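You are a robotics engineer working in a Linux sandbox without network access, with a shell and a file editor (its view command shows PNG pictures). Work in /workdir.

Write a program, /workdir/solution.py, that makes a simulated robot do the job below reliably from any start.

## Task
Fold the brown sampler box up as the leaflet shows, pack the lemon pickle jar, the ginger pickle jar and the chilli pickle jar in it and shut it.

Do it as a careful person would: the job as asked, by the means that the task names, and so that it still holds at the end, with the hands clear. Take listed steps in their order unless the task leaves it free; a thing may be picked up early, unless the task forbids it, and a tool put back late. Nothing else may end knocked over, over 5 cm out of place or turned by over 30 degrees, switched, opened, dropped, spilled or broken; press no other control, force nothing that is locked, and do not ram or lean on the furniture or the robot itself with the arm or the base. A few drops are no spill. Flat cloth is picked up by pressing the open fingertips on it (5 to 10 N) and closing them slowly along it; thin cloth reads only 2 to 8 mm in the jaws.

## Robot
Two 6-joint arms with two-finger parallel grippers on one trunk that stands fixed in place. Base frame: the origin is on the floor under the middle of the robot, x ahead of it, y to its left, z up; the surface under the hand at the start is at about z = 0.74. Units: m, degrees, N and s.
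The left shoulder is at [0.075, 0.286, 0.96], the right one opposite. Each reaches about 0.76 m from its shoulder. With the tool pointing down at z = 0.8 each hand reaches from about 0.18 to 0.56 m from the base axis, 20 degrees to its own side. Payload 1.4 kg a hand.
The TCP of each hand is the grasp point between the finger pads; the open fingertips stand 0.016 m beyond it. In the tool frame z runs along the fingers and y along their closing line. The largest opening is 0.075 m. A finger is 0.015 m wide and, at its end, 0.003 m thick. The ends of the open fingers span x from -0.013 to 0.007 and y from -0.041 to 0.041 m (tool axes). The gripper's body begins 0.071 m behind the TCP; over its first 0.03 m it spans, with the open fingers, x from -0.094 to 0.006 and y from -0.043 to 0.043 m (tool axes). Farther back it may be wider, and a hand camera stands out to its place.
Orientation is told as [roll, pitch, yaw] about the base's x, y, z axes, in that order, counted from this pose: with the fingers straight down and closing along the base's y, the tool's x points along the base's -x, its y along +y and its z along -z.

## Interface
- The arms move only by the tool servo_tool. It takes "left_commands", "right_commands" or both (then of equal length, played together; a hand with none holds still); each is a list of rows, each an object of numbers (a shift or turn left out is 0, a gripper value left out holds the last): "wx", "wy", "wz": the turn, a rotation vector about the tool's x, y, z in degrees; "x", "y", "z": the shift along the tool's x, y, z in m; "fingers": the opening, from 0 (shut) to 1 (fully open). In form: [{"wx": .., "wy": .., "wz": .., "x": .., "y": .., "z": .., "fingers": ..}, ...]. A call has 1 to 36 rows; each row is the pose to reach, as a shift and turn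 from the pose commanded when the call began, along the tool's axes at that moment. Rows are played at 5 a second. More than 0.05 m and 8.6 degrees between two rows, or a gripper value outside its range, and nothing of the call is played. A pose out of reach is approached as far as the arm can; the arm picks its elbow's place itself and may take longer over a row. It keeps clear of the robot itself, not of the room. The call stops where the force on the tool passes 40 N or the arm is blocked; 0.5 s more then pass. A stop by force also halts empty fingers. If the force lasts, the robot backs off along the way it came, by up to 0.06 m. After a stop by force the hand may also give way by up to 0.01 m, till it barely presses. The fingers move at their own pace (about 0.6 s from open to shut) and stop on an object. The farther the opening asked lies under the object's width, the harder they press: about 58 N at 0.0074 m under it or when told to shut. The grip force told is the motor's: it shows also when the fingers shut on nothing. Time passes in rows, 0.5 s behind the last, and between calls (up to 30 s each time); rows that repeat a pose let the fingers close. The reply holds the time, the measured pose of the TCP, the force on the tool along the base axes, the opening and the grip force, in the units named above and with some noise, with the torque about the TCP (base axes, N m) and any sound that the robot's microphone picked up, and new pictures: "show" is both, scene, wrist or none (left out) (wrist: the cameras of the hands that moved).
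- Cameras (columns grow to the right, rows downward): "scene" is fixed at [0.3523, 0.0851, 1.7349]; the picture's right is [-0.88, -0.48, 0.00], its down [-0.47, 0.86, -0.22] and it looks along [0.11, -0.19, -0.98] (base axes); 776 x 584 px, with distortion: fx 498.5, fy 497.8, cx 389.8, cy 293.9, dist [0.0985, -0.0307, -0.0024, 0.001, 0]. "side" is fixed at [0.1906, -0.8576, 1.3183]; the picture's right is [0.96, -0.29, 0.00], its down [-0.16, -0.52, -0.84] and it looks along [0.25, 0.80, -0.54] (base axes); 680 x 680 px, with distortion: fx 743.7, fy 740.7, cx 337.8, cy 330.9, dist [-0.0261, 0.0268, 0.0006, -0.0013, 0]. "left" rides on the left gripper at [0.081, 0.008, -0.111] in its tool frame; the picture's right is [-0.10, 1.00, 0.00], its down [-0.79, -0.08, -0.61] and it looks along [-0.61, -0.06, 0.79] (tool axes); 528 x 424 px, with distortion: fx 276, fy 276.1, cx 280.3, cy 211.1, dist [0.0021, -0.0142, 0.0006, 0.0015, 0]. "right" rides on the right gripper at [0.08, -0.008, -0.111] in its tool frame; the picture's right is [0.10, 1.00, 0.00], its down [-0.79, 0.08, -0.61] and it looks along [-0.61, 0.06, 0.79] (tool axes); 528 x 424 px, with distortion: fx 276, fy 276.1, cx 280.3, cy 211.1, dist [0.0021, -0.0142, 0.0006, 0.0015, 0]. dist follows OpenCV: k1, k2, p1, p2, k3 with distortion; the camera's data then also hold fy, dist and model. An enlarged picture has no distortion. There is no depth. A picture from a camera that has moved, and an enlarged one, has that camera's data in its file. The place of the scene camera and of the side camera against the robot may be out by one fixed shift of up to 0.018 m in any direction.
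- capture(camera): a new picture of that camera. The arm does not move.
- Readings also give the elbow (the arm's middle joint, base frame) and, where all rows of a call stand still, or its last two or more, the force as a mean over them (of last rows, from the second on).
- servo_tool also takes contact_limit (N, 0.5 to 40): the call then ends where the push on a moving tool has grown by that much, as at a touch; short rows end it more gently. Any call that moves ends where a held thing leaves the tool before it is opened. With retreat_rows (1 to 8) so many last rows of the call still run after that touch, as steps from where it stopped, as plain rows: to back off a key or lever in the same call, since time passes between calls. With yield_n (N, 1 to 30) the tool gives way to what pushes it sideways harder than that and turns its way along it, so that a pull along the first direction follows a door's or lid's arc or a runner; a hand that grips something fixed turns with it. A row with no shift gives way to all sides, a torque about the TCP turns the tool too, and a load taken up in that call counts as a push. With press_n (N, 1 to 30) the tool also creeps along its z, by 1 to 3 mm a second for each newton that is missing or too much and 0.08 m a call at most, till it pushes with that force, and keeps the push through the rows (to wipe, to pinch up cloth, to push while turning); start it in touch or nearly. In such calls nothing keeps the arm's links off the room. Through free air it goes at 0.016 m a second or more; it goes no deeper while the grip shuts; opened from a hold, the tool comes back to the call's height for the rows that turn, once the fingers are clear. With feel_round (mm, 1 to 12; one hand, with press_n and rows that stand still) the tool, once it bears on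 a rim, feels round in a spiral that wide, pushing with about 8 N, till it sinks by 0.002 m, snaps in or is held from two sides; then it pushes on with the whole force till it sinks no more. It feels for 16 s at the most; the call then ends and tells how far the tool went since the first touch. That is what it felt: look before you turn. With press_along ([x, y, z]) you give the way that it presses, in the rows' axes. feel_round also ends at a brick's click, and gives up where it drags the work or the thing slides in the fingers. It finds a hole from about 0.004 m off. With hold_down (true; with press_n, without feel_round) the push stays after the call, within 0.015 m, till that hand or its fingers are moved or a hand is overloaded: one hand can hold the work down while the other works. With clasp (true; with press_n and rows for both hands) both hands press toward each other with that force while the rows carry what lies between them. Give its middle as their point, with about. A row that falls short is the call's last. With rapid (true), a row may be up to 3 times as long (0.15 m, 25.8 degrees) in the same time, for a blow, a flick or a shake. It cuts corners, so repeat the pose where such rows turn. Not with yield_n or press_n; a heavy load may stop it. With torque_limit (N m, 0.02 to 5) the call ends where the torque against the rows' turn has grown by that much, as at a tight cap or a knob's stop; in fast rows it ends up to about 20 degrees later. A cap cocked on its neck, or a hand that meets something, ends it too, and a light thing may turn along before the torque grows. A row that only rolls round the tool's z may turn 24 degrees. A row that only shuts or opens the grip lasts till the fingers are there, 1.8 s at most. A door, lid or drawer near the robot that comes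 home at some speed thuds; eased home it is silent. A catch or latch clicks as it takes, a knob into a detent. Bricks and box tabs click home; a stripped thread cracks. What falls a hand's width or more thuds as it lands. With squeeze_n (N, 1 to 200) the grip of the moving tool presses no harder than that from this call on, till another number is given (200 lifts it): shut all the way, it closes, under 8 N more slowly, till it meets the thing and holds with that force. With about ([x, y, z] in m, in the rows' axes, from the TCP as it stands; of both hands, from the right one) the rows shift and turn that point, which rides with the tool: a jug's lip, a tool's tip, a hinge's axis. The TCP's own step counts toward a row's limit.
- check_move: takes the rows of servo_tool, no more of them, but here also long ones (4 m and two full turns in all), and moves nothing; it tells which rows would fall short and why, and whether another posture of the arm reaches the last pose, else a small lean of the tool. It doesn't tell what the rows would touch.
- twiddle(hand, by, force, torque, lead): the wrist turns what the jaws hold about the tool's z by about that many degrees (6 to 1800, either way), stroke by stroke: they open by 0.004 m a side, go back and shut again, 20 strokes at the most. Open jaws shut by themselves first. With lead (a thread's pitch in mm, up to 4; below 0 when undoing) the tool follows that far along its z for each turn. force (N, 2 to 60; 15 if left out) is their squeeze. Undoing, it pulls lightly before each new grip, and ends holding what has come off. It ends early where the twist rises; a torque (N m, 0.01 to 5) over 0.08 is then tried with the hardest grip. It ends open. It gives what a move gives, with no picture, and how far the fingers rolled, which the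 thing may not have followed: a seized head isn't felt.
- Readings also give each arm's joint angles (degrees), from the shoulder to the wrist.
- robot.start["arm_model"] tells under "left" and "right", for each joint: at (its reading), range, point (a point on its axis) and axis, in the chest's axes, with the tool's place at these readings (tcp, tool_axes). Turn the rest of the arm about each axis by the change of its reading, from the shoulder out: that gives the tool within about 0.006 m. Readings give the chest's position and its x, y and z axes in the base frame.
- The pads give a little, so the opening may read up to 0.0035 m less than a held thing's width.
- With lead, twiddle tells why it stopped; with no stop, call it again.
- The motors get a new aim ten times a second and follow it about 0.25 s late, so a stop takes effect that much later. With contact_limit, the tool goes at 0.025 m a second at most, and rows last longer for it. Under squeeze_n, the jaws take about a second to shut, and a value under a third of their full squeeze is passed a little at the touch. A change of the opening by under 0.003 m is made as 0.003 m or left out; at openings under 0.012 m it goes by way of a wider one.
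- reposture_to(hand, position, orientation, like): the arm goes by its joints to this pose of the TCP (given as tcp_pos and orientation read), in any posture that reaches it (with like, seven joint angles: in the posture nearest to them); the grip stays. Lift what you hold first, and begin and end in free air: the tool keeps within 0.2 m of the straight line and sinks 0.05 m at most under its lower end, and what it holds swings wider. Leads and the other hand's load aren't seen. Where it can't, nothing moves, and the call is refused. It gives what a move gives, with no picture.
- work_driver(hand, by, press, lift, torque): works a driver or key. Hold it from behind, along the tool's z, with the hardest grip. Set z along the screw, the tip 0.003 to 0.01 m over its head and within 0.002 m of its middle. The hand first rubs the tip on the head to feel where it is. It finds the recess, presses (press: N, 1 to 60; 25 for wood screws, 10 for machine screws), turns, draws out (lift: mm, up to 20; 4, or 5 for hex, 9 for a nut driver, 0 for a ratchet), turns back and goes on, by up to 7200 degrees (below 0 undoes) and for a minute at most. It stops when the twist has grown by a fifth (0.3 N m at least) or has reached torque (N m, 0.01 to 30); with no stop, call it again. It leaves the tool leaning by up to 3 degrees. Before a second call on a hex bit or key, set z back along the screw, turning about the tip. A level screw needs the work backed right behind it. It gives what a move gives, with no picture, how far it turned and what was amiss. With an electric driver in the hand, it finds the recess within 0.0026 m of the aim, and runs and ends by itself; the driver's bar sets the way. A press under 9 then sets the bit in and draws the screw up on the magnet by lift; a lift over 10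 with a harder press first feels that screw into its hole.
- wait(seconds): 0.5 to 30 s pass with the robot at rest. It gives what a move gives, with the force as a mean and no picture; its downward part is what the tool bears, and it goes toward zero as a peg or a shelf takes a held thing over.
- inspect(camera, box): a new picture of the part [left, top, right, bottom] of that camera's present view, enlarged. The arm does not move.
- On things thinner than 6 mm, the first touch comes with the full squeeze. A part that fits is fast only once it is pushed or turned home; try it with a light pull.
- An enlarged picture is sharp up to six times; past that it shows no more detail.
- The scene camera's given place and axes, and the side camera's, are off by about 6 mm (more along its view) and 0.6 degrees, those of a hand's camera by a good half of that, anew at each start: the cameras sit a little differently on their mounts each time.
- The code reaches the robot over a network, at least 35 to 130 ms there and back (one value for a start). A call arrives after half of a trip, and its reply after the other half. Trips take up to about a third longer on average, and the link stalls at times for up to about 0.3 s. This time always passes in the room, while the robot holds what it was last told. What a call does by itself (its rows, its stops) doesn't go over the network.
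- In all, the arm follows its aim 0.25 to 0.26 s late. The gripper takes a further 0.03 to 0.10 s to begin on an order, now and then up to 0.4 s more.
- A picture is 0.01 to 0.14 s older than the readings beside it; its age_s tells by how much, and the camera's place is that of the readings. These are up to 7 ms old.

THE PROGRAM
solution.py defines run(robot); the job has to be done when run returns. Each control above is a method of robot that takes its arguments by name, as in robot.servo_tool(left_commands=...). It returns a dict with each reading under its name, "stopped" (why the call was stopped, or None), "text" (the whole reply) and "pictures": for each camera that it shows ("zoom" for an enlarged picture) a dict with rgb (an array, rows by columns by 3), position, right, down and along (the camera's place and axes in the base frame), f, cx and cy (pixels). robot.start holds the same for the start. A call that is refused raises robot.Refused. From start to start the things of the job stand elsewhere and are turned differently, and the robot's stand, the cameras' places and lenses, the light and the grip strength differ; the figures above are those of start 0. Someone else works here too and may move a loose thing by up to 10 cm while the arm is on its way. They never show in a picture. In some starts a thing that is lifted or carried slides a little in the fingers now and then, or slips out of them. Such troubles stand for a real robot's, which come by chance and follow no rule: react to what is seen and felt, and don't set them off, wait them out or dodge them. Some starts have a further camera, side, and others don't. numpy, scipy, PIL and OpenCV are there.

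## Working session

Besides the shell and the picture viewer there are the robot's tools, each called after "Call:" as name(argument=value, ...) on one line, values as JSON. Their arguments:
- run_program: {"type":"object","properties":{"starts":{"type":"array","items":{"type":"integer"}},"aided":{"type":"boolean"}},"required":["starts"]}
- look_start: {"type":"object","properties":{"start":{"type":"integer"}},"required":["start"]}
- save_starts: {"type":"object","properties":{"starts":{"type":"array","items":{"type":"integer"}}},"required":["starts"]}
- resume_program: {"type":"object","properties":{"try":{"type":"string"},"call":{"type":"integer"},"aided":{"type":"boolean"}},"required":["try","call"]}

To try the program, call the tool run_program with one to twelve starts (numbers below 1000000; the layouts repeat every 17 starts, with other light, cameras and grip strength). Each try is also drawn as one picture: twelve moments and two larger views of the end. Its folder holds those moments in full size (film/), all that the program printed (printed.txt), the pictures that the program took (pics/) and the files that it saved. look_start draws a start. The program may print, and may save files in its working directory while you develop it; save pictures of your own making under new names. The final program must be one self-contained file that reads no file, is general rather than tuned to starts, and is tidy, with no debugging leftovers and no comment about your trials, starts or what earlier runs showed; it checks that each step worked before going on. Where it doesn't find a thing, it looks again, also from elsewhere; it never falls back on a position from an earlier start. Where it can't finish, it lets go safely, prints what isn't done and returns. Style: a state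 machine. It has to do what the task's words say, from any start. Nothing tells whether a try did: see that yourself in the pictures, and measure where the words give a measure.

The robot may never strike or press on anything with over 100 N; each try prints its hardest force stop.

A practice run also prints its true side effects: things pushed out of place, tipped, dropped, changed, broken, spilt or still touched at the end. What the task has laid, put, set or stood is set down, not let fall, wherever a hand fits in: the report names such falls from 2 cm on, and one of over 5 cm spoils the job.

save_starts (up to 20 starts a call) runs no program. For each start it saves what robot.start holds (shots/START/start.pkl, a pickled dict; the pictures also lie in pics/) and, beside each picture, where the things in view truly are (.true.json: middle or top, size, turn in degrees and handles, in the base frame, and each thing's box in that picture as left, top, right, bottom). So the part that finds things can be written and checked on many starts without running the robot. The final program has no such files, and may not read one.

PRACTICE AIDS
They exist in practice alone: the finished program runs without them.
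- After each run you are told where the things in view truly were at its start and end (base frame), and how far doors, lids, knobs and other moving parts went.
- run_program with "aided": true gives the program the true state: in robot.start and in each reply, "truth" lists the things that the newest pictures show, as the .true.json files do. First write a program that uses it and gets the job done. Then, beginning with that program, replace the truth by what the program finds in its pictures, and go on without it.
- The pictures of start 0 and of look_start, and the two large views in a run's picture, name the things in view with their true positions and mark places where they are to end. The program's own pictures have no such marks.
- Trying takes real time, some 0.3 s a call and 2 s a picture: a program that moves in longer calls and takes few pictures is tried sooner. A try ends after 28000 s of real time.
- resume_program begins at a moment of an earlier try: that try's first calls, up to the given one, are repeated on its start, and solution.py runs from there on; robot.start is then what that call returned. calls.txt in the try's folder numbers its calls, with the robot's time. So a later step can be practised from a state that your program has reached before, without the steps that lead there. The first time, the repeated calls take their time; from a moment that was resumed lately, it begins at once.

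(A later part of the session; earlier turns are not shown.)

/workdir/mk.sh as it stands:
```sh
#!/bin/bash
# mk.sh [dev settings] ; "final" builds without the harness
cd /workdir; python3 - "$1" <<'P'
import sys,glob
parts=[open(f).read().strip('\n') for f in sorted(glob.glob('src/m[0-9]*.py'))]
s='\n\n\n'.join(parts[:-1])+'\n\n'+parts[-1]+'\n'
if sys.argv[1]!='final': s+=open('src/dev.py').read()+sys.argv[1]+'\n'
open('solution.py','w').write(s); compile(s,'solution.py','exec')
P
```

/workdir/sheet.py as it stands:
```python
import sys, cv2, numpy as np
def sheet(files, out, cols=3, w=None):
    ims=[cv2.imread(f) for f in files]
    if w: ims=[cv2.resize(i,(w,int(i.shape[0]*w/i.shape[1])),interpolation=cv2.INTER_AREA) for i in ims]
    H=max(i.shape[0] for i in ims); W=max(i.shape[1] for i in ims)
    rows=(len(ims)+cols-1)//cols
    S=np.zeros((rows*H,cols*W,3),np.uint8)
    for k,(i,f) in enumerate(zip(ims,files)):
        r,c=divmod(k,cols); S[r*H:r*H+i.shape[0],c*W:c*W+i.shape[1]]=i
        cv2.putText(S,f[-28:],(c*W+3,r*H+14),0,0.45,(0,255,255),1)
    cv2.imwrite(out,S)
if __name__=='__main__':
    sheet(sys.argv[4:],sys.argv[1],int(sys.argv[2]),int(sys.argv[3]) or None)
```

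Call:
run_program(starts=[142,144,145,147,148,149,150,146], aided=true)

```text
start 142: the program ran to its end; ended at 831 s after 367 calls; force stops 0; side effects: none; picture: runs/113_start142/film.png
truly, at the start (base frame, m): brown sampler box middle [0.31, -0.193, 0.741], turned 141.0 degrees; lemon pickle jar middle [0.668, -0.008, 0.76], turned 36.0 degrees; brown sampler box inside top [0.309, -0.194, 0.743], turned 141.0 degrees; ginger pickle jar middle [0.493, 0.093, 0.76], turned -131.0 degrees; chilli pickle jar middle [0.538, -0.091, 0.76], turned 83.0 degrees; brown sampler box right front ear middle [0.3, -0.038, 0.741], turned to -0.0 degrees (shut 90.0, open 0.0); brown sampler box inner wall middle [0.416, -0.064, 0.741], turned to 0.0 degrees (shut 90.0, open 0.0); brown sampler box wall top middle [0.399, -0.085, 0.741], turned to -0.0 degrees (shut 90.0, open 0.0); brown sampler box front wall middle [0.381, -0.107, 0.741], turned to -0.0 degrees (shut 90.0, open 0.0); brown sampler box right side middle [0.228, -0.125, 0.741], turned to 0.0 degrees (shut 90.0, open 0.0); brown sampler box back wall middle [0.24, -0.279, 0.741], turned to -0.0 degrees (shut 90.0, open 0.0); brown sampler box left side middle [0.392, -0.26, 0.741], turned to 0.0 degrees (shut 90.0, open 0.0); brown sampler box left back ear middle [0.322, -0.345, 0.741], turned to 0.0 degrees (shut 90.0, open 0.0); brown sampler box left front ear middle [0.464, -0.173, 0.741], turned to -0.0 degrees (shut 90.0, open 0.0); brown sampler box lid middle [0.172, -0.36, 0.741], turned to 0.0 degrees (shut 90.0, open 0.0); brown sampler box left lid wing middle [0.245, -0.424, 0.741], turned to 0.0 degrees (shut 90.0, open 0.0)
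truly, at the end (base frame, m): brown sampler box middle [0.399, -0.015, 0.741], turned 164.0 degrees; brown sampler box inside top [0.398, -0.017, 0.743], turned 164.0 degrees; ginger pickle jar middle [0.433, -0.057, 0.763], turned -123.0 degrees; leaflet middle [0.424, -0.474, 0.873], turned -137.0 degrees; brown sampler box right front ear middle [0.372, 0.08, 0.766], turned to 89.6 degrees (shut 90.0, open 0.0); brown sampler box wall top middle [0.422, 0.065, 0.791], turned to 87.4 degrees (shut 90.0, open 0.0); brown sampler box front wall middle [0.423, 0.068, 0.766], turned to 89.5 degrees (shut 90.0, open 0.0); brown sampler box inner wall middle [0.421, 0.062, 0.767], turned to 93.1 degrees (shut 90.0, open 0.0); brown sampler box right side middle [0.32, 0.008, 0.766], turned to 89.6 degrees (shut 90.0, open 0.0); brown sampler box lid flap middle [0.42, 0.058, 0.764], turned to 83.5 degrees (shut 90.0, open 0.0); brown sampler box right lid wing middle [0.325, 0.002, 0.768], turned to 93.7 degrees (shut 90.0, open 0.0); brown sampler box left front ear middle [0.472, 0.05, 0.766], turned to 89.6 degrees (shut 90.0, open 0.0); brown sampler box lid middle [0.397, -0.022, 0.787], turned to 94.7 degrees (shut 90.0, open 0.0); brown sampler box back wall middle [0.375, -0.099, 0.766], turned to 87.6 degrees (shut 90.0, open 0.0); brown sampler box left back ear middle [0.428, -0.11, 0.766], turned to 89.4 degrees (shut 90.0, open 0.0); brown sampler box left lid wing middle [0.471, -0.041, 0.768], turned to 92.6 degrees (shut 90.0, open 0.0)
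truly, parts that move: brown sampler box right front ear turns from 90 (shut) to 0 (open) degrees: -0 at the start, -17.8 to 90.2 on the way, 89.6 at the end; brown sampler box inner wall turns from 90 (shut) to 0 (open) degrees: 0 at the start, -0.1 to 110 on the way, 93.1 at the end; brown sampler box wall top turns from 90 (shut) to 0 (open) degrees: -0 at the start, -0.5 to 87.4 on the way, 87.4 at the end; brown sampler box front wall turns from 90 (shut) to 0 (open) degrees: -0 at the start, -0.1 to 90.5 on the way, 89.5 at the end; brown sampler box right side turns from 90 (shut) to 0 (open) degrees: 0 at the start, 0 to 144.1 on the way, 89.6 at the end; brown sampler box back wall turns from 90 (shut) to 0 (open) degrees: -0 at the start, -1.7 to 90.6 on the way, 87.6 at the end; brown sampler box left side turns from 90 (shut) to 0 (open) degrees: 0 at the start, 0 to 144.2 on the way, 89.6 at the end; brown sampler box left back ear turns from 90 (shut) to 0 (open) degrees: 0 at the start, -18.5 to 97.3 on the way, 89.4 at the end

start 144: the program ran to its end; ended at 746 s after 323 calls; force stops 0; side effects: none; picture: runs/113_start144/film.png
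truly, at the start (base frame, m): brown sampler box middle [0.323, -0.123, 0.741], turned 142.0 degrees; lemon pickle jar middle [0.524, 0.084, 0.76], turned -119.0 degrees; brown sampler box inside top [0.322, -0.124, 0.743], turned 142.0 degrees; ginger pickle jar middle [0.63, 0.023, 0.76], turned 20.0 degrees; chilli pickle jar middle [0.655, -0.084, 0.76], turned -9.0 degrees; brown sampler box right front ear middle [0.308, 0.031, 0.741], turned to -0.0 degrees (shut 90.0, open 0.0); brown sampler box left side middle [0.407, -0.188, 0.741], turned to 0.0 degrees (shut 90.0, open 0.0); brown sampler box left back ear middle [0.34, -0.275, 0.741], turned to 0.0 degrees (shut 90.0, open 0.0); brown sampler box back wall middle [0.255, -0.211, 0.741], turned to -0.0 degrees (shut 90.0, open 0.0); brown sampler box wall top middle [0.408, -0.013, 0.741], turned to -0.0 degrees (shut 90.0, open 0.0); brown sampler box inner wall middle [0.425, 0.009, 0.741], turned to 0.0 degrees (shut 90.0, open 0.0); brown sampler box front wall middle [0.391, -0.035, 0.741], turned to -0.0 degrees (shut 90.0, open 0.0); brown sampler box right side middle [0.239, -0.058, 0.741], turned to 0.0 degrees (shut 90.0, open 0.0); brown sampler box left front ear middle [0.476, -0.099, 0.741], turned to -0.0 degrees (shut 90.0, open 0.0); brown sampler box left lid wing middle [0.265, -0.356, 0.741], turned to 0.0 degrees (shut 90.0, open 0.0); brown sampler box lid middle [0.191, -0.295, 0.741], turned to 0.0 degrees (shut 90.0, open 0.0)
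truly, at the end (base frame, m): brown sampler box middle [0.388, -0.019, 0.741], turned 169.0 degrees; lemon pickle jar middle [0.424, -0.057, 0.763], turned -107.0 degrees; ginger pickle jar middle [0.371, -0.044, 0.763], turned 32.0 degrees; chilli pickle jar middle [0.408, 0.003, 0.763], turned -40.0 degrees; brown sampler box right front ear middle [0.353, 0.073, 0.766], turned to 89.6 degrees (shut 90.0, open 0.0); brown sampler box wall top middle [0.405, 0.063, 0.791], turned to 89.6 degrees (shut 90.0, open 0.0); brown sampler box front wall middle [0.405, 0.066, 0.766], turned to 89.5 degrees (shut 90.0, open 0.0); brown sampler box inner wall middle [0.404, 0.059, 0.766], turned to 90.4 degrees (shut 90.0, open 0.0); brown sampler box lid flap middle [0.403, 0.055, 0.765], turned to 84.3 degrees (shut 90.0, open 0.0); brown sampler box right side middle [0.308, -0.003, 0.766], turned to 89.6 degrees (shut 90.0, open 0.0); brown sampler box right lid wing middle [0.313, -0.009, 0.768], turned to 94.0 degrees (shut 90.0, open 0.0); brown sampler box left front ear middle [0.456, 0.053, 0.766], turned to 89.6 degrees (shut 90.0, open 0.0); leaflet middle [0.602, -0.399, 0.873], turned -147.0 degrees; brown sampler box lid middle [0.387, -0.026, 0.788], turned to 94.5 degrees (shut 90.0, open 0.0); brown sampler box back wall middle [0.371, -0.105, 0.766], turned to 87.6 degrees (shut 90.0, open 0.0); brown sampler box right back ear middle [0.319, -0.091, 0.766], turned to 89.4 degrees (shut 90.0, open 0.0)
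truly, parts that move: brown sampler box right front ear turns from 90 (shut) to 0 (open) degrees: -0 at the start, -15 to 90.1 on the way, 89.6 at the end; brown sampler box left side turns from 90 (shut) to 0 (open) degrees: 0 at the start, 0 to 144.1 on the way, 89.6 at the end; brown sampler box left back ear turns from 90 (shut) to 0 (open) degrees: 0 at the start, -18.2 to 95.3 on the way, 89.7 at the end; brown sampler box back wall turns from 90 (shut) to 0 (open) degrees: -0 at the start, -1.7 to 90.6 on the way, 87.6 at the end; brown sampler box wall top turns from 90 (shut) to 0 (open) degrees: -0 at the start, -0.4 to 89.6 on the way, 89.6 at the end; brown sampler box inner wall turns from 90 (shut) to 0 (open) degrees: 0 at the start, -0.1 to 110.2 on the way, 90.4 at the end; brown sampler box front wall turns from 90 (shut) to 0 (open) degrees: -0 at the start, -0.1 to 90.5 on the way, 89.5 at the end; brown sampler box right side turns from 90 (shut) to 0 (open) degrees: 0 at the start, 0 to 143.3 on the way, 89.6 at the end

start 145: the program ran to its end; ended at 763 s after 335 calls; force stops 0; side effects: none; picture: runs/113_start145/film.png
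truly, at the start (base frame, m): brown sampler box middle [0.344, -0.137, 0.741], turned 161.0 degrees; lemon pickle jar middle [0.504, 0.153, 0.76], turned 147.0 degrees; brown sampler box inside top [0.344, -0.138, 0.743], turned 161.0 degrees; ginger pickle jar middle [0.608, -0.008, 0.76], turned 120.0 degrees; chilli pickle jar middle [0.573, 0.207, 0.76], turned 24.0 degrees; brown sampler box right side middle [0.244, -0.102, 0.741], turned to 0.0 degrees (shut 90.0, open 0.0); brown sampler box back wall middle [0.308, -0.242, 0.741], turned to -0.0 degrees (shut 90.0, open 0.0); brown sampler box right back ear middle [0.208, -0.207, 0.741], turned to 0.0 degrees (shut 90.0, open 0.0); brown sampler box left side middle [0.445, -0.172, 0.741], turned to 0.0 degrees (shut 90.0, open 0.0); brown sampler box front wall middle [0.381, -0.032, 0.741], turned to -0.0 degrees (shut 90.0, open 0.0); brown sampler box left back ear middle [0.408, -0.276, 0.741], turned to 0.0 degrees (shut 90.0, open 0.0); brown sampler box right front ear middle [0.281, 0.004, 0.741], turned to -0.0 degrees (shut 90.0, open 0.0); brown sampler box wall top middle [0.39, -0.005, 0.741], turned to -0.0 degrees (shut 90.0, open 0.0); brown sampler box lid middle [0.273, -0.342, 0.741], turned to 0.0 degrees (shut 90.0, open 0.0); brown sampler box right lid wing middle [0.181, -0.314, 0.741], turned to 0.0 degrees (shut 90.0, open 0.0); brown sampler box inner wall middle [0.399, 0.021, 0.741], turned to 0.0 degrees (shut 90.0, open 0.0)
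truly, at the end (base frame, m): brown sampler box middle [0.405, -0.027, 0.741], turned 166.0 degrees; lemon pickle jar middle [0.441, -0.067, 0.763], turned 125.0 degrees; brown sampler box inside top [0.405, -0.029, 0.743], turned 166.0 degrees; ginger pickle jar middle [0.385, -0.054, 0.763], turned 134.0 degrees; chilli pickle jar middle [0.426, -0.006, 0.763], turned 20.0 degrees; brown sampler box right front ear middle [0.375, 0.067, 0.766], turned to 89.6 degrees (shut 90.0, open 0.0); brown sampler box wall top middle [0.425, 0.054, 0.791], turned to 87.4 degrees (shut 90.0, open 0.0); brown sampler box front wall middle [0.426, 0.057, 0.766], turned to 89.4 degrees (shut 90.0, open 0.0); brown sampler box inner wall middle [0.425, 0.051, 0.767], turned to 92.3 degrees (shut 90.0, open 0.0); brown sampler box lid flap middle [0.423, 0.046, 0.764], turned to 84.5 degrees (shut 90.0, open 0.0); brown sampler box right side middle [0.326, -0.007, 0.766], turned to 89.6 degrees (shut 90.0, open 0.0); brown sampler box right lid wing middle [0.329, -0.013, 0.768], turned to 87.9 degrees (shut 90.0, open 0.0); brown sampler box left front ear middle [0.476, 0.042, 0.766], turned to 89.6 degrees (shut 90.0, open 0.0); leaflet middle [0.617, -0.374, 0.873], turned -149.0 degrees; brown sampler box lid middle [0.404, -0.034, 0.787], turned to 94.6 degrees (shut 90.0, open 0.0); brown sampler box back wall middle [0.385, -0.112, 0.766], turned to 87.6 degrees (shut 90.0, open 0.0)
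truly, parts that move: brown sampler box right side turns from 90 (shut) to 0 (open) degrees: 0 at the start, 0 to 143.1 on the way, 89.6 at the end; brown sampler box back wall turns from 90 (shut) to 0 (open) degrees: -0 at the start, -1.8 to 90.6 on the way, 87.6 at the end; brown sampler box right back ear turns from 90 (shut) to 0 (open) degrees: 0 at the start, -14.6 to 147.8 on the way, 89.4 at the end; brown sampler box left side turns from 90 (shut) to 0 (open) degrees: 0 at the start, 0 to 144 on the way, 89.6 at the end; brown sampler box front wall turns from 90 (shut) to 0 (open) degrees: -0 at the start, -0.1 to 90.5 on the way, 89.4 at the end; brown sampler box left back ear turns from 90 (shut) to 0 (open) degrees: 0 at the start, -17.8 to 91.8 on the way, 89.4 at the end; brown sampler box right front ear turns from 90 (shut) to 0 (open) degrees: -0 at the start, -14.4 to 91.2 on the way, 89.6 at the end; brown sampler box wall top turns from 90 (shut) to 0 (open) degrees: -0 at the start, -0.4 to 87.4 on the way, 87.4 at the end

start 147: the program ran to its end; ended at 848 s after 381 calls; force stops 3, the hardest at 88 N; side effects: none; picture: runs/113_start147/film.png
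truly, at the start (base frame, m): brown sampler box middle [0.409, -0.085, 0.741], turned 140.0 degrees; lemon pickle jar middle [0.552, 0.082, 0.76], turned 103.0 degrees; brown sampler box inside top [0.408, -0.086, 0.743], turned 140.0 degrees; ginger pickle jar middle [0.499, 0.156, 0.76], turned -120.0 degrees; chilli pickle jar middle [0.634, 0.183, 0.76], turned 136.0 degrees; brown sampler box back wall middle [0.337, -0.17, 0.741], turned to -0.0 degrees (shut 90.0, open 0.0); brown sampler box right back ear middle [0.256, -0.102, 0.741], turned to 0.0 degrees (shut 90.0, open 0.0); brown sampler box right side middle [0.327, -0.017, 0.741], turned to 0.0 degrees (shut 90.0, open 0.0); brown sampler box lid middle [0.269, -0.251, 0.741], turned to 0.0 degrees (shut 90.0, open 0.0); brown sampler box right lid wing middle [0.193, -0.192, 0.741], turned to 0.0 degrees (shut 90.0, open 0.0); brown sampler box left back ear middle [0.419, -0.238, 0.741], turned to 0.0 degrees (shut 90.0, open 0.0); brown sampler box left side middle [0.49, -0.153, 0.741], turned to 0.0 degrees (shut 90.0, open 0.0); brown sampler box left lid wing middle [0.34, -0.315, 0.741], turned to 0.0 degrees (shut 90.0, open 0.0); brown sampler box front wall middle [0.48, 0.0, 0.741], turned to -0.0 degrees (shut 90.0, open 0.0); brown sampler box right front ear middle [0.4, 0.069, 0.741], turned to -0.0 degrees (shut 90.0, open 0.0); brown sampler box wall top middle [0.498, 0.022, 0.741], turned to -0.0 degrees (shut 90.0, open 0.0)
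truly, at the end (base frame, m): brown sampler box middle [0.407, -0.037, 0.741], turned 169.0 degrees; lemon pickle jar middle [0.648, 0.056, 0.76], turned 110.0 degrees; brown sampler box inside top [0.407, -0.039, 0.743], turned 169.0 degrees; ginger pickle jar middle [0.441, -0.074, 0.763], turned -114.0 degrees; chilli pickle jar middle [0.426, -0.013, 0.763], turned 135.0 degrees; brown sampler box left front ear middle [0.475, 0.034, 0.767], turned to 89.6 degrees (shut 90.0, open 0.0); brown sampler box left side middle [0.487, -0.053, 0.766], turned to 88.7 degrees (shut 90.0, open 0.0); brown sampler box lid flap middle [0.364, -0.255, 0.902], turned to 65.8 degrees (shut 90.0, open 0.0); brown sampler box front wall middle [0.424, 0.048, 0.766], turned to 89.5 degrees (shut 90.0, open 0.0); brown sampler box wall top middle [0.423, 0.044, 0.791], turned to 78.0 degrees (shut 90.0, open 0.0); brown sampler box inner wall middle [0.422, 0.041, 0.768], turned to 100.9 degrees (shut 90.0, open 0.0); brown sampler box right front ear middle [0.371, 0.055, 0.767], turned to 89.6 degrees (shut 90.0, open 0.0); brown sampler box right lid wing middle [0.3, -0.189, 0.833], turned to 94.9 degrees (shut 90.0, open 0.0); brown sampler box lid middle [0.371, -0.217, 0.819], turned to 39.2 degrees (shut 90.0, open 0.0); brown sampler box left back ear middle [0.444, -0.13, 0.767], turned to 88.5 degrees (shut 90.0, open 0.0); brown sampler box left lid wing middle [0.448, -0.218, 0.833], turned to 94.6 degrees (shut 90.0, open 0.0)
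truly, parts that move: brown sampler box back wall turns from 90 (shut) to 0 (open) degrees: -0 at the start, -1.7 to 29.8 on the way, 14.3 at the end; brown sampler box right back ear turns from 90 (shut) to 0 (open) degrees: 0 at the start, -16.6 to 153.4 on the way, 88.8 at the end; brown sampler box right side turns from 90 (shut) to 0 (open) degrees: 0 at the start, 0 to 143.5 on the way, 88.7 at the end; brown sampler box lid turns from 90 (shut) to 0 (open) degrees: 0 at the start, -2.8 to 58.7 on the way, 39.2 at the end; brown sampler box right lid wing turns from 90 (shut) to 0 (open) degrees: 0 at the start, 0 to 172 on the way, 94.9 at the end; brown sampler box left back ear turns from 90 (shut) to 0 (open) degrees: 0 at the start, -16.6 to 90.7 on the way, 88.5 at the end; brown sampler box left side turns from 90 (shut) to 0 (open) degrees: 0 at the start, 0 to 143.5 on the way, 88.7 at the end; brown sampler box left lid wing turns from 90 (shut) to 0 (open) degrees: 0 at the start, -0.1 to 172 on the way, 94.6 at the end

start 148: the program ran to its end; ended at 793 s after 361 calls; force stops 0; side effects: none; picture: runs/113_start148/film.png
truly, at the start (base frame, m): brown sampler box middle [0.327, -0.128, 0.741], turned 125.0 degrees; lemon pickle jar middle [0.685, 0.043, 0.76], turned 141.0 degrees; brown sampler box inside top [0.326, -0.129, 0.743], turned 125.0 degrees; ginger pickle jar middle [0.528, 0.029, 0.76], turned 2.0 degrees; chilli pickle jar middle [0.493, 0.122, 0.76], turned 64.0 degrees; brown sampler box right front ear middle [0.359, 0.023, 0.741], turned to -0.0 degrees (shut 90.0, open 0.0); brown sampler box right side middle [0.266, -0.041, 0.741], turned to -0.0 degrees (shut 90.0, open 0.0); brown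 sampler box front wall middle [0.418, -0.064, 0.741], turned to -0.0 degrees (shut 90.0, open 0.0); brown sampler box wall top middle [0.441, -0.048, 0.741], turned to -0.0 degrees (shut 90.0, open 0.0); brown sampler box inner wall middle [0.464, -0.032, 0.741], turned to 0.0 degrees (shut 90.0, open 0.0); brown sampler box back wall middle [0.236, -0.192, 0.741], turned to -0.0 degrees (shut 90.0, open 0.0); brown sampler box left side middle [0.388, -0.215, 0.741], turned to 0.0 degrees (shut 90.0, open 0.0); brown sampler box right back ear middle [0.176, -0.104, 0.741], turned to 0.0 degrees (shut 90.0, open 0.0); brown sampler box left back ear middle [0.297, -0.278, 0.741], turned to 0.0 degrees (shut 90.0, open 0.0); brown sampler box lid middle [0.149, -0.252, 0.741], turned to 0.0 degrees (shut 90.0, open 0.0); brown sampler box left front ear middle [0.48, -0.15, 0.741], turned to -0.0 degrees (shut 90.0, open 0.0)
truly, at the end (base frame, m): brown sampler box middle [0.395, -0.027, 0.741], turned 165.0 degrees; lemon pickle jar middle [0.373, -0.054, 0.763], turned 147.0 degrees; brown sampler box inside top [0.395, -0.029, 0.743], turned 165.0 degrees; ginger pickle jar middle [0.413, -0.004, 0.763], turned 15.0 degrees; chilli pickle jar middle [0.428, -0.067, 0.763], turned 67.0 degrees; brown sampler box right front ear middle [0.367, 0.067, 0.766], turned to 89.6 degrees (shut 90.0, open 0.0); leaflet middle [0.539, -0.413, 0.873], turned -129.0 degrees; brown sampler box wall top middle [0.417, 0.053, 0.79], turned to 93.1 degrees (shut 90.0, open 0.0); brown sampler box front wall middle [0.418, 0.057, 0.766], turned to 89.5 degrees (shut 90.0, open 0.0); brown sampler box inner wall middle [0.416, 0.05, 0.766], turned to 86.8 degrees (shut 90.0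, open 0.0); brown sampler box lid flap middle [0.415, 0.046, 0.765], turned to 84.6 degrees (shut 90.0, open 0.0); brown sampler box right side middle [0.317, -0.006, 0.766], turned to 89.7 degrees (shut 90.0, open 0.0); brown sampler box right lid wing middle [0.321, -0.012, 0.769], turned to 92.3 degrees (shut 90.0, open 0.0); brown sampler box left front ear middle [0.468, 0.04, 0.766], turned to 89.6 degrees (shut 90.0, open 0.0); brown sampler box lid middle [0.394, -0.034, 0.788], turned to 94.3 degrees (shut 90.0, open 0.0); brown sampler box back wall middle [0.372, -0.112, 0.766], turned to 87.5 degrees (shut 90.0, open 0.0)
truly, parts that move: brown sampler box right front ear turns from 90 (shut) to 0 (open) degrees: -0 at the start, -18.7 to 90.5 on the way, 89.6 at the end; brown sampler box right side turns from 90 (shut) to 0 (open) degrees: -0 at the start, -0 to 144.4 on the way, 89.7 at the end; brown sampler box front wall turns from 90 (shut) to 0 (open) degrees: -0 at the start, -0.1 to 90.5 on the way, 89.5 at the end; brown sampler box wall top turns from 90 (shut) to 0 (open) degrees: -0 at the start, -0.4 to 93.1 on the way, 93.1 at the end; brown sampler box inner wall turns from 90 (shut) to 0 (open) degrees: 0 at the start, -0.1 to 108.9 on the way, 86.8 at the end; brown sampler box back wall turns from 90 (shut) to 0 (open) degrees: -0 at the start, -1.7 to 90.6 on the way, 87.5 at the end; brown sampler box left side turns from 90 (shut) to 0 (open) degrees: 0 at the start, 0 to 144.1 on the way, 89.7 at the end; brown sampler box right back ear turns from 90 (shut) to 0 (open) degrees: 0 at the start, -19 to 109.6 on the way, 89.4 at the end

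start 149: the program ran to its end; ended at 786 s after 334 calls; force stops 0; side effects: none; picture: runs/113_start149/film.png
truly, at the start (base frame, m): brown sampler box middle [0.503, -0.16, 0.741], turned 155.0 degrees; lemon pickle jar middle [0.582, 0.055, 0.76], turned 112.0 degrees; brown sampler box inside top [0.503, -0.162, 0.743], turned 155.0 degrees; ginger pickle jar middle [0.44, 0.176, 0.76], turned 132.0 degrees; chilli pickle jar middle [0.687, -0.004, 0.76], turned 164.0 degrees; brown sampler box right back ear middle [0.361, -0.217, 0.741], turned to 0.0 degrees (shut 90.0, open 0.0); brown sampler box right side middle [0.407, -0.116, 0.741], turned to 0.0 degrees (shut 90.0, open 0.0); brown sampler box right lid wing middle [0.324, -0.32, 0.741], turned to 0.0 degrees (shut 90.0, open 0.0); brown sampler box back wall middle [0.457, -0.261, 0.741], turned to -0.0 degrees (shut 90.0, open 0.0); brown sampler box lid middle [0.413, -0.358, 0.741], turned to 0.0 degrees (shut 90.0, open 0.0); brown sampler box right front ear middle [0.454, -0.014, 0.741], turned to -0.0 degrees (shut 90.0, open 0.0); brown sampler box left back ear middle [0.553, -0.305, 0.741], turned to 0.0 degrees (shut 90.0, open 0.0); brown sampler box lid flap middle [0.37, -0.45, 0.741], turned to 0.0 degrees (shut 90.0, open 0.0); brown sampler box front wall middle [0.55, -0.059, 0.741], turned to -0.0 degrees (shut 90.0, open 0.0); brown sampler box left lid wing middle [0.499, -0.401, 0.741], turned to 0.0 degrees (shut 90.0, open 0.0); brown sampler box left side middle [0.6, -0.205, 0.741], turned to 0.0 degrees (shut 90.0, open 0.0)
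truly, at the end (base frame, m): brown sampler box middle [0.407, -0.022, 0.741], turned 165.0 degrees; lemon pickle jar middle [0.431, 0.0, 0.763], turned 122.0 degrees; brown sampler box inside top [0.407, -0.023, 0.743], turned 165.0 degrees; ginger pickle jar middle [0.443, -0.063, 0.763], turned 134.0 degrees; chilli pickle jar middle [0.391, -0.049, 0.763], turned 175.0 degrees; brown sampler box right front ear middle [0.378, 0.072, 0.766], turned to 89.6 degrees (shut 90.0, open 0.0); brown sampler box wall top middle [0.429, 0.059, 0.791], turned to 78.0 degrees (shut 90.0, open 0.0); brown sampler box front wall middle [0.43, 0.062, 0.766], turned to 89.6 degrees (shut 90.0, open 0.0); brown sampler box inner wall middle [0.428, 0.055, 0.768], turned to 100.9 degrees (shut 90.0, open 0.0); brown sampler box lid flap middle [0.427, 0.051, 0.764], turned to 85.0 degrees (shut 90.0, open 0.0); brown sampler box right side middle [0.329, -0.001, 0.766], turned to 89.7 degrees (shut 90.0, open 0.0); brown sampler box right lid wing middle [0.333, -0.007, 0.768], turned to 93.6 degrees (shut 90.0, open 0.0); brown sampler box left front ear middle [0.479, 0.045, 0.766], turned to 89.6 degrees (shut 90.0, open 0.0); brown sampler box lid middle [0.406, -0.029, 0.787], turned to 94.7 degrees (shut 90.0, open 0.0); brown sampler box back wall middle [0.385, -0.106, 0.766], turned to 87.6 degrees (shut 90.0, open 0.0); brown sampler box right back ear middle [0.334, -0.088, 0.766], turned to 89.7 degrees (shut 90.0, open 0.0)
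truly, parts that move: brown sampler box right back ear turns from 90 (shut) to 0 (open) degrees: 0 at the start, -17.1 to 122.7 on the way, 89.7 at the end; brown sampler box right side turns from 90 (shut) to 0 (open) degrees: 0 at the start, 0 to 143.7 on the way, 89.7 at the end; brown sampler box right lid wing turns from 90 (shut) to 0 (open) degrees: 0 at the start, 0 to 172 on the way, 93.6 at the end; brown sampler box back wall turns from 90 (shut) to 0 (open) degrees: -0 at the start, -1.4 to 90.6 on the way, 87.6 at the end; brown sampler box lid turns from 90 (shut) to 0 (open) degrees: 0 at the start, -2.9 to 94.7 on the way, 94.7 at the end; brown sampler box right front ear turns from 90 (shut) to 0 (open) degrees: -0 at the start, -16.7 to 90.2 on the way, 89.6 at the end; brown sampler box left back ear turns from 90 (shut) to 0 (open) degrees: 0 at the start, -18 to 92.8 on the way, 89.7 at the end; brown sampler box lid flap turns from 90 (shut) to 0 (open) degrees: 0 at the start, -4.5 to 101.3 on the way, 85 at the end

start 150: the program ran to its end; ended at 837 s after 354 calls; force stops 0; side effects: chilli pickle jar was let fall 3 cm into its place; picture: runs/113_start150/film.png
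truly, at the start (base frame, m): brown sampler box middle [0.38, -0.14, 0.741], turned 120.0 degrees; lemon pickle jar middle [0.677, 0.054, 0.76], turned 36.0 degrees; brown sampler box inside top [0.378, -0.141, 0.743], turned 120.0 degrees; ginger pickle jar middle [0.641, -0.028, 0.76], turned 103.0 degrees; chilli pickle jar middle [0.518, 0.064, 0.76], turned -40.0 degrees; brown sampler box back wall middle [0.283, -0.196, 0.741], turned to -0.0 degrees (shut 90.0, open 0.0); brown sampler box right back ear middle [0.231, -0.103, 0.741], turned to 0.0 degrees (shut 90.0, open 0.0); brown sampler box right front ear middle [0.424, 0.008, 0.741], turned to -0.0 degrees (shut 90.0, open 0.0); brown sampler box right side middle [0.326, -0.048, 0.741], turned to 0.0 degrees (shut 90.0, open 0.0); brown sampler box left back ear middle [0.337, -0.287, 0.741], turned to 0.0 degrees (shut 90.0, open 0.0); brown sampler box lid middle [0.191, -0.249, 0.741], turned to 0.0 degrees (shut 90.0, open 0.0); brown sampler box right lid wing middle [0.141, -0.167, 0.741], turned to 0.0 degrees (shut 90.0, open 0.0); brown sampler box left side middle [0.433, -0.232, 0.741], turned to 0.0 degrees (shut 90.0, open 0.0); brown sampler box left lid wing middle [0.237, -0.333, 0.741], turned to 0.0 degrees (shut 90.0, open 0.0); brown sampler box front wall middle [0.476, -0.084, 0.741], turned to -0.0 degrees (shut 90.0, open 0.0); brown sampler box wall top middle [0.5, -0.07, 0.741], turned to -0.0 degrees (shut 90.0, open 0.0)
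truly, at the end (base frame, m): brown sampler box middle [0.394, -0.02, 0.741], turned 172.0 degrees; lemon pickle jar middle [0.677, 0.054, 0.76], turned 36.0 degrees; brown sampler box inside top [0.394, -0.021, 0.743], turned 172.0 degrees; ginger pickle jar middle [0.641, -0.028, 0.76], turned 103.0 degrees; chilli pickle jar middle [0.517, 0.057, 0.762], turned -42.0 degrees; brown sampler box lid flap middle [0.364, -0.24, 0.898], turned to 65.8 degrees (shut 90.0, open 0.0); leaflet middle [0.457, -0.458, 0.873], turned -141.0 degrees; brown sampler box right lid wing middle [0.297, -0.179, 0.829], turned to 96.1 degrees (shut 90.0, open 0.0); brown sampler box lid middle [0.369, -0.202, 0.815], turned to 44.5 degrees (shut 90.0, open 0.0); brown sampler box right front ear middle [0.353, 0.07, 0.767], turned to 89.6 degrees (shut 90.0, open 0.0); brown sampler box wall top middle [0.405, 0.063, 0.791], turned to 77.0 degrees (shut 90.0, open 0.0); brown sampler box front wall middle [0.405, 0.066, 0.766], turned to 89.6 degrees (shut 90.0, open 0.0); brown sampler box inner wall middle [0.404, 0.059, 0.768], turned to 102.0 degrees (shut 90.0, open 0.0); brown sampler box left lid wing middle [0.446, -0.198, 0.829], turned to 94.9 degrees (shut 90.0, open 0.0); brown sampler box right side middle [0.313, -0.009, 0.766], turned to 88.7 degrees (shut 90.0, open 0.0); brown sampler box left front ear middle [0.457, 0.056, 0.767], turned to 89.6 degrees (shut 90.0, open 0.0)
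truly, parts that move: brown sampler box back wall turns from 90 (shut) to 0 (open) degrees: -0 at the start, -1.6 to 29 on the way, 9.1 at the end; brown sampler box right back ear turns from 90 (shut) to 0 (open) degrees: 0 at the start, -19.5 to 105.7 on the way, 88.7 at the end; brown sampler box right front ear turns from 90 (shut) to 0 (open) degrees: -0 at the start, -19.2 to 90.1 on the way, 89.6 at the end; brown sampler box right side turns from 90 (shut) to 0 (open) degrees: 0 at the start, 0 to 144.6 on the way, 88.7 at the end; brown sampler box left back ear turns from 90 (shut) to 0 (open) degrees: 0 at the start, -17.3 to 90.2 on the way, 88.1 at the end; brown sampler box lid turns from 90 (shut) to 0 (open) degrees: 0 at the start, -2.9 to 61.7 on the way, 44.5 at the end; brown sampler box right lid wing turns from 90 (shut) to 0 (open) degrees: 0 at the start, 0 to 172 on the way, 96.1 at the end; brown sampler box left side turns from 90 (shut) to 0 (open) degrees: 0 at the start, 0 to 143.7 on the way, 88.7 at the end

start 146: the program ran to its end; ended at 775 s after 322 calls; force stops 0; side effects: none; picture: runs/113_start146/film.png
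truly, at the start (base frame, m): brown sampler box middle [0.443, 0.019, 0.741], turned 140.0 degrees; lemon pickle jar middle [0.639, 0.212, 0.76], turned -66.0 degrees; brown sampler box inside top [0.442, 0.018, 0.743], turned 140.0 degrees; ginger pickle jar middle [0.679, 0.127, 0.76], turned 172.0 degrees; chilli pickle jar middle [0.747, -0.003, 0.76], turned -141.0 degrees; brown sampler box back wall middle [0.372, -0.067, 0.741], turned to -0.0 degrees (shut 90.0, open 0.0); brown sampler box lid middle [0.305, -0.148, 0.741], turned to 0.0 degrees (shut 90.0, open 0.0); brown sampler box right lid wing middle [0.229, -0.089, 0.741], turned to 0.0 degrees (shut 90.0, open 0.0); brown sampler box right back ear middle [0.291, 0.001, 0.741], turned to 0.0 degrees (shut 90.0, open 0.0); brown sampler box left lid wing middle [0.377, -0.212, 0.741], turned to 0.0 degrees (shut 90.0, open 0.0); brown sampler box left back ear middle [0.454, -0.134, 0.741], turned to 0.0 degrees (shut 90.0, open 0.0); brown sampler box lid flap middle [0.24, -0.226, 0.741], turned to 0.0 degrees (shut 90.0, open 0.0); brown sampler box right side middle [0.362, 0.087, 0.741], turned to 0.0 degrees (shut 90.0, open 0.0); brown sampler box left side middle [0.525, -0.049, 0.741], turned to 0.0 degrees (shut 90.0, open 0.0); brown sampler box right front ear middle [0.434, 0.173, 0.741], turned to -0.0 degrees (shut 90.0, open 0.0); brown sampler box front wall middle [0.514, 0.105, 0.741], turned to -0.0 degrees (shut 90.0, open 0.0)
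truly, at the end (base frame, m): brown sampler box middle [0.387, -0.019, 0.741], turned 171.0 degrees; brown sampler box inside top [0.386, -0.021, 0.743], turned 171.0 degrees; ginger pickle jar middle [0.399, 0.005, 0.763], turned 178.0 degrees; chilli pickle jar middle [0.366, -0.048, 0.763], turned -169.0 degrees; brown sampler box wall top middle [0.399, 0.063, 0.791], turned to 76.9 degrees (shut 90.0, open 0.0); brown sampler box front wall middle [0.4, 0.067, 0.766], turned to 89.6 degrees (shut 90.0, open 0.0); brown sampler box inner wall middle [0.399, 0.06, 0.768], turned to 102.0 degrees (shut 90.0, open 0.0); brown sampler box lid flap middle [0.398, 0.055, 0.764], turned to 85.0 degrees (shut 90.0, open 0.0); brown sampler box right side middle [0.306, -0.007, 0.766], turned to 89.6 degrees (shut 90.0, open 0.0); brown sampler box right lid wing middle [0.311, -0.012, 0.768], turned to 93.4 degrees (shut 90.0, open 0.0); brown sampler box left front ear middle [0.451, 0.055, 0.766], turned to 89.6 degrees (shut 90.0, open 0.0); brown sampler box lid middle [0.385, -0.026, 0.787], turned to 94.7 degrees (shut 90.0, open 0.0); brown sampler box right back ear middle [0.32, -0.093, 0.766], turned to 89.4 degrees (shut 90.0, open 0.0); brown sampler box back wall middle [0.373, -0.106, 0.766], turned to 87.6 degrees (shut 90.0, open 0.0); brown sampler box left back ear middle [0.427, -0.11, 0.766], turned to 89.4 degrees (shut 90.0, open 0.0); brown sampler box left lid wing middle [0.461, -0.035, 0.768], turned to 92.6 degrees (shut 90.0, open 0.0)
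truly, parts that move: brown sampler box back wall turns from 90 (shut) to 0 (open) degrees: -0 at the start, -1.8 to 90.6 on the way, 87.6 at the end; brown sampler box lid turns from 90 (shut) to 0 (open) degrees: 0 at the start, -2.9 to 94.7 on the way, 94.7 at the end; brown sampler box right lid wing turns from 90 (shut) to 0 (open) degrees: 0 at the start, 0 to 172 on the way, 93.4 at the end; brown sampler box right back ear turns from 90 (shut) to 0 (open) degrees: 0 at the start, -18.8 to 109.1 on the way, 89.4 at the end; brown sampler box left lid wing turns from 90 (shut) to 0 (open) degrees: 0 at the start, 0 to 172 on the way, 92.6 at the end; brown sampler box left back ear turns from 90 (shut) to 0 (open) degrees: 0 at the start, -14.8 to 91.8 on the way, 89.4 at the end; brown sampler box lid flap turns from 90 (shut) to 0 (open) degrees: 0 at the start, -4.1 to 102.7 on the way, 85 at the end; brown sampler box right side turns from 90 (shut) to 0 (open) degrees: 0 at the start, 0 to 144.3 on the way, 89.6 at the end
```

```bash
cd /workdir && python3 br.py 113 2; ./mk.sh final && cp solution.py final_113.py
```

```text
## 113_start142 L6 su0 ct18 ct40 c c c p b67 c c c c p b106 be111 fe129 ro153 lo178 bw184 cl195 wi209 fl247 pa261 pa277 pa292 pa308 ll311 tf322 REC330 ct341 ll341 tf352 pl357 in363 ['END call 367 t831 cpu189']
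   ! leaflet [ 370. -407.  -46.]
   ! squeeze_wing:1900 stopped in row 11 (right hand): the held thing left the tool
   ! squeeze_wing:1900 stopped in row 12 (right hand): the held thing left the tool
  a125 LS tuck_flap:2012 0:28.7/0.71 [bac 56] [lid 57] [fla 69] bac=56-0 lid=57+0 fla=47+22 box(393 -25 74 t0) err(14 1 -0.8)
TROUBLE the flap did not go in [('tuck_flap', 2013)]
  a127-129 
The box is folded, packed and shut.
## 113_start144 L8 su0 ct18 ct30 c c c p b57 c c c c p b96 be101 fe119 ro144 lo169 bw175 cl186 wi200 fl235 pa248 pa263 pa278 pa294 ll297 tf308 pl313 in319 ['END call 323 t746 cpu159']
   ! leaflet [ 559. -320.  -57.]
The box is folded, packed and shut.
## 113_start145 L9 su0 ct18 ct40 c c c p b67 c c c c p b106 be111 fe129 ro152 lo177 bw187 cl198 wi212 fl248 pa261 pa276 pa291 pa306 ll309 tf320 pl325 in331 ['END call 335 t763 cpu164']
   ! leaflet [ 562. -293.  -59.]
The box is folded, packed and shut.
## 113_start146 L10 su0 ct18 c c c p b45 c c c c p b84 be89 fe107 ro130 lo155 bw163 cl174 wi188 fl223 pa236 pa251 pa266 pa277 pa292 ll296 tf307 pl312 in318 ['END call 322 t775 cpu169']
   ! leaflet [ 571. -215.  -62.]
The box is folded, packed and shut.
## 113_start147 L11 su0 ct18 ct31 c c c c p b69 c c c p b101 be106 fe125 ro148 lo173 bw183 cl194 wi208 fl246 pa259 pa275 REC288 ct301 pa302 pa316 REC330 ct345 pa346 REC356 ct370 pa371 ['END call 381 t848 cpu222']
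   ! leaflet [ 541. -245.  -60.]
   ! claw_wall:1575 stopped in row 4 (right hand): the held thing left the tool
   ! pinch_wall:1585 stopped in row 6 (right hand): the held thing left the tool
   ! squeeze_wing:1900 stopped in row 12 (right hand): the held thing left the tool
  a103 S place_box:1943 0:19.1/0.76 lid=39-2 Fwi=95+3
  a104 S find_jars<pack:1953 s0.84 z3 Nwi=95+10
TROUBLE the lemon jar is not in the jaws [('pack', 1964), ('pick', 1378), ('pinch', 1201)]
  a107-109 
  a126 L pick<pack:1964 NONE
   ! pinch<pick:1378 stopped in row 1 (left hand): the force on the tool passed its limit at 88 N
TROUBLE stopped in row 1 (left hand): the force on the tool passed its limit at 88 N (the readings are from after the stop); the commanded pose is now the measured one [('pack', 1964), ('pick', 1378), ('pinch',
  a127-129 
  a139 L pick<pack:1964 NONE
   ! pick<pack:1964 stopped in row 5 (left hand): the force on the tool passed its limit at 48 N
TROUBLE stopped in row 5 (left hand): the force on the tool passed its limit at 48 N (the readings are from after the stop); the commanded pose is now the measured one [('pack', 1964), ('pick', 1377), ('go', 10
  a140-142 
  a152 L pick<pack:1964 NONE
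   ! pick<pack:1964 stopped in row 5 (left hand): the force on the tool passed its limit at 40 N
TROUBLE stopped in row 5 (left hand): the force on the tool passed its limit at 40 N (the readings are from after the stop); the commanded pose is now the measured one [('pack', 1964), ('pick', 1377), ('go', 10
  a153-155 
## 113_start148 L12 su0 ct18 ct40 c c c p b70 c c c c p b109 be114 REC118 ct137 be138 fe156 ro179 lo204 bw212 cl223 wi237 fl274 pa287 pa302 pa317 pa332 ll335 tf346 pl351 in357 ['END call 361 t793 cpu171']
   ! leaflet [ 475. -347.  -39.]
   ! claw_wall:1575 stopped in row 5 (right hand): the held thing left the tool
   ! claw_wall:1575 stopped in row 6 (right hand): the held thing left the tool
   ! travel<approach:1191 left hand OOR: row 8 (row 8: the arm would meet the other arm; short by 0.015 m and 2.0 degrees)
TROUBLE a pose is out of reach [('back_ears', 1613), ('hold_down', 1209), ('approach', 1191), ('travel', 1106), ('go', 1090)]
  a37-39 
   ! free_hand:2054 right hand OOR: row 1 (row 1: the arm would meet the other arm; short by 0.025 m and 0.0 degrees)
The box is folded, packed and shut.
## 113_start149 L13 su0 ct18 ct31 PULL32 ct40 c c c p b67 c c c c p b106 be111 fe129 ro152 lo177 bw185 cl196 wi210 fl247 pa260 pa275 pa290 pa305 ll308 tf319 pl324 in330 ['END call 334 t786 cpu169']
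   ! leaflet [ 616. -314.  -34.]
The box is folded, packed and shut.
## 113_start150 L14 su0 ct20 ct32 c c c p b59 c c c p b91 be96 fe115 ro138 lo163 bw171 cl182 wi196 fl241 pa257 REC271 ct285 REC301 ct311 REC327 ct336 ['END call 354 t837 cpu217']
   ! leaflet [ 415. -395.  -49.]
   ! pinch_wall:1584 right hand OOR: row 2 (row 2: the arm would meet the robot's body; short by 0.005 m and 0.0 degrees)
   ! squeeze_wing:1900 stopped in row 12 (right hand): the held thing left the tool
  a96 S place_box:1943 0:25.5/0.84 top=77+0 lid=42-1 box(400 -32 80 t0)
   ! set_down<pack:1965 stopped in row 7 (left hand): the held thing left the tool
TROUBLE stopped in row 7 (left hand): the held thing left the tool; the commanded pose is now the measured one [('pack', 1965), ('set_down', 1390), ('go', 1090)]
  a100-102 
  a111 L look_out<find_jars:1319 s0.78 z29
  a112 R look_out<find_jars:1319 NONE Nwi=96-0 box(394 -20 82 t0) err(11 -12 -2.8)
TROUBLE not to be seen: the jar of chilli [('clear_table', 1490), ('find_jars', 1321)]
  a113-115 
  a124 L look_out<find_jars:1319 s0.75 z8 NBea=89-0
  a125 R look_out<find_jars:1319 s0.70 z4 Nwi=96-1
TROUBLE not to be seen: the jar of chilli [('clear_table', 1490), ('find_jars', 1321)]
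  a126-128 
  a136 R look_out<find_jars:1319 NONE
  a138 R look_out<find_jars:1319 s0.73 z3 fla=66+2
TROUBLE not to be seen: the jar of chilli [('clear_table', 1490), ('find_jars', 1321)]
  a139-141 
19:47
```

```bash
cd /workdir/runs/113_start147 && grep -n "pick\|set_down" trace.txt | sed -n 1,40p | cut -c1-120; cd ../..; python3 sheet.py v/a.png 3 480 runs/113_start147/a{104,105,106,108,125,126}.png
```

```text
12:22 travel<pick:1371 l tip[217.   7.  64.] F[-3.  7.  0.] |8| w75.0 g0
13:24 pick<shift_jar:1438 l tip[219.  -6.  12.] F[-2.  8.  2.] |9| w68.1 g0
14:25 pinch<pick:1378 l tip[219.  -6.  12.] F[-1.  3.  1.] |3| w42.8 g60
15:26 set_down<shift_jar:1439 l tip[263.  -2.  28.] F[-3.  9.  0.] |10| w42.8 g60
16:27 set_down<shift_jar:1439 l tip[263.  -3.  12.] F[-2.  5.  3.] |6| w42.8 g59
17:28 set_down<shift_jar:1439 l tip[261.   3.  94.] F[ 1. -5. -3.] |6| w53.8 g0
152:266 travel<pick:1371 l tip[210. -42.  65.] F[ 0. -4. -0.] |4| w74.7 g0
153:268 pick<pack:1964 l tip[208. -53.  12.] F[0. 4. 1.] |4| w67.6 g0
154:269 pinch<pick:1378 l tip[208. -53.  12.] F[1. 0. 1.] |2| w42.8 g60
155:270 set_down<pack:1965 l tip[-31. -45.  82.] F[7. 8. 1.] |11| w42.8 g60
156:273 set_down<pack:1965 l tip[-30. -44.  14.] F[2. 1. 4.] |4| w42.8 g60
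157:274 set_down<pack:1965 l tip[-30. -40.  95.] F[-3. -4. -2.] |5| w53.6 g0
160:282 travel<pick:1371 l tip[ 186. -128.   68.] F[ 1.  6. -0.] |6| w74.7 g0
161:284 pick<pack:1964 l tip[ 186. -137.   13.] F[1. 9. 1.] |9| w67.6 g0
162:285 pinch<pick:1378 l tip[ 185. -137.   12.] F[-0.  1.  1.] |1| w0.0 g46
172:307 travel<pick:1371 l tip[ 262. -170.   69.] F[ 0. -2.  1.] |2| w74.7 g0
173:309 pick<pack:1964 l tip[ 262. -182.   12.] F[-1.  8.  1.] |8| w67.6 g0
174:310 pinch<pick:1378 l tip[ 262. -182.   10.] F[1. 3. 1.] |3| w43.0 g60
175:311 set_down<pack:1965 l tip[ 25. -17.  81.] F[ 1.  2. -1.] |2| w43.0 g60
176:314 set_down<pack:1965 l tip[ 27. -17.  11.] F[-1. -0.  2.] |2| w43.0 g60
177:315 set_down<pack:1965 l tip[ 24. -10.  93.] F[ 1. -0. -2.] |2| w53.8 g0
180:323 travel<pick:1371 l tip[ 140. -210.   68.] F[ 2. 10. -0.] |11| w75.0 g0
181:326 pick<pack:1964 l tip[ 136. -230.   25.] F[ 2.  4. 13.] |14| w67.9 g0
182:327 pinch<pick:1378 l tip[ 141. -210.  -11.] F[ 2. 11.  9.] |15| w67.9 g0
192:351 travel<pick:1371 l tip[ 142. -205.   62.] F[ 2. 10. -0.] |10| w75.0 g0
193:353 pick<pack:1964 l tip[ 139. -218.    8.] F[-1. -5. -4.] |7| w68.1 g0
203:376 travel<pick:1371 l tip[ 143. -209.   66.] F[ 3. 10. -1.] |11| w75.0 g0
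204:378 pick<pack:1964 l tip[ 138. -228.   26.] F[-1. -2. -3.] |3| w68.1 g0
```

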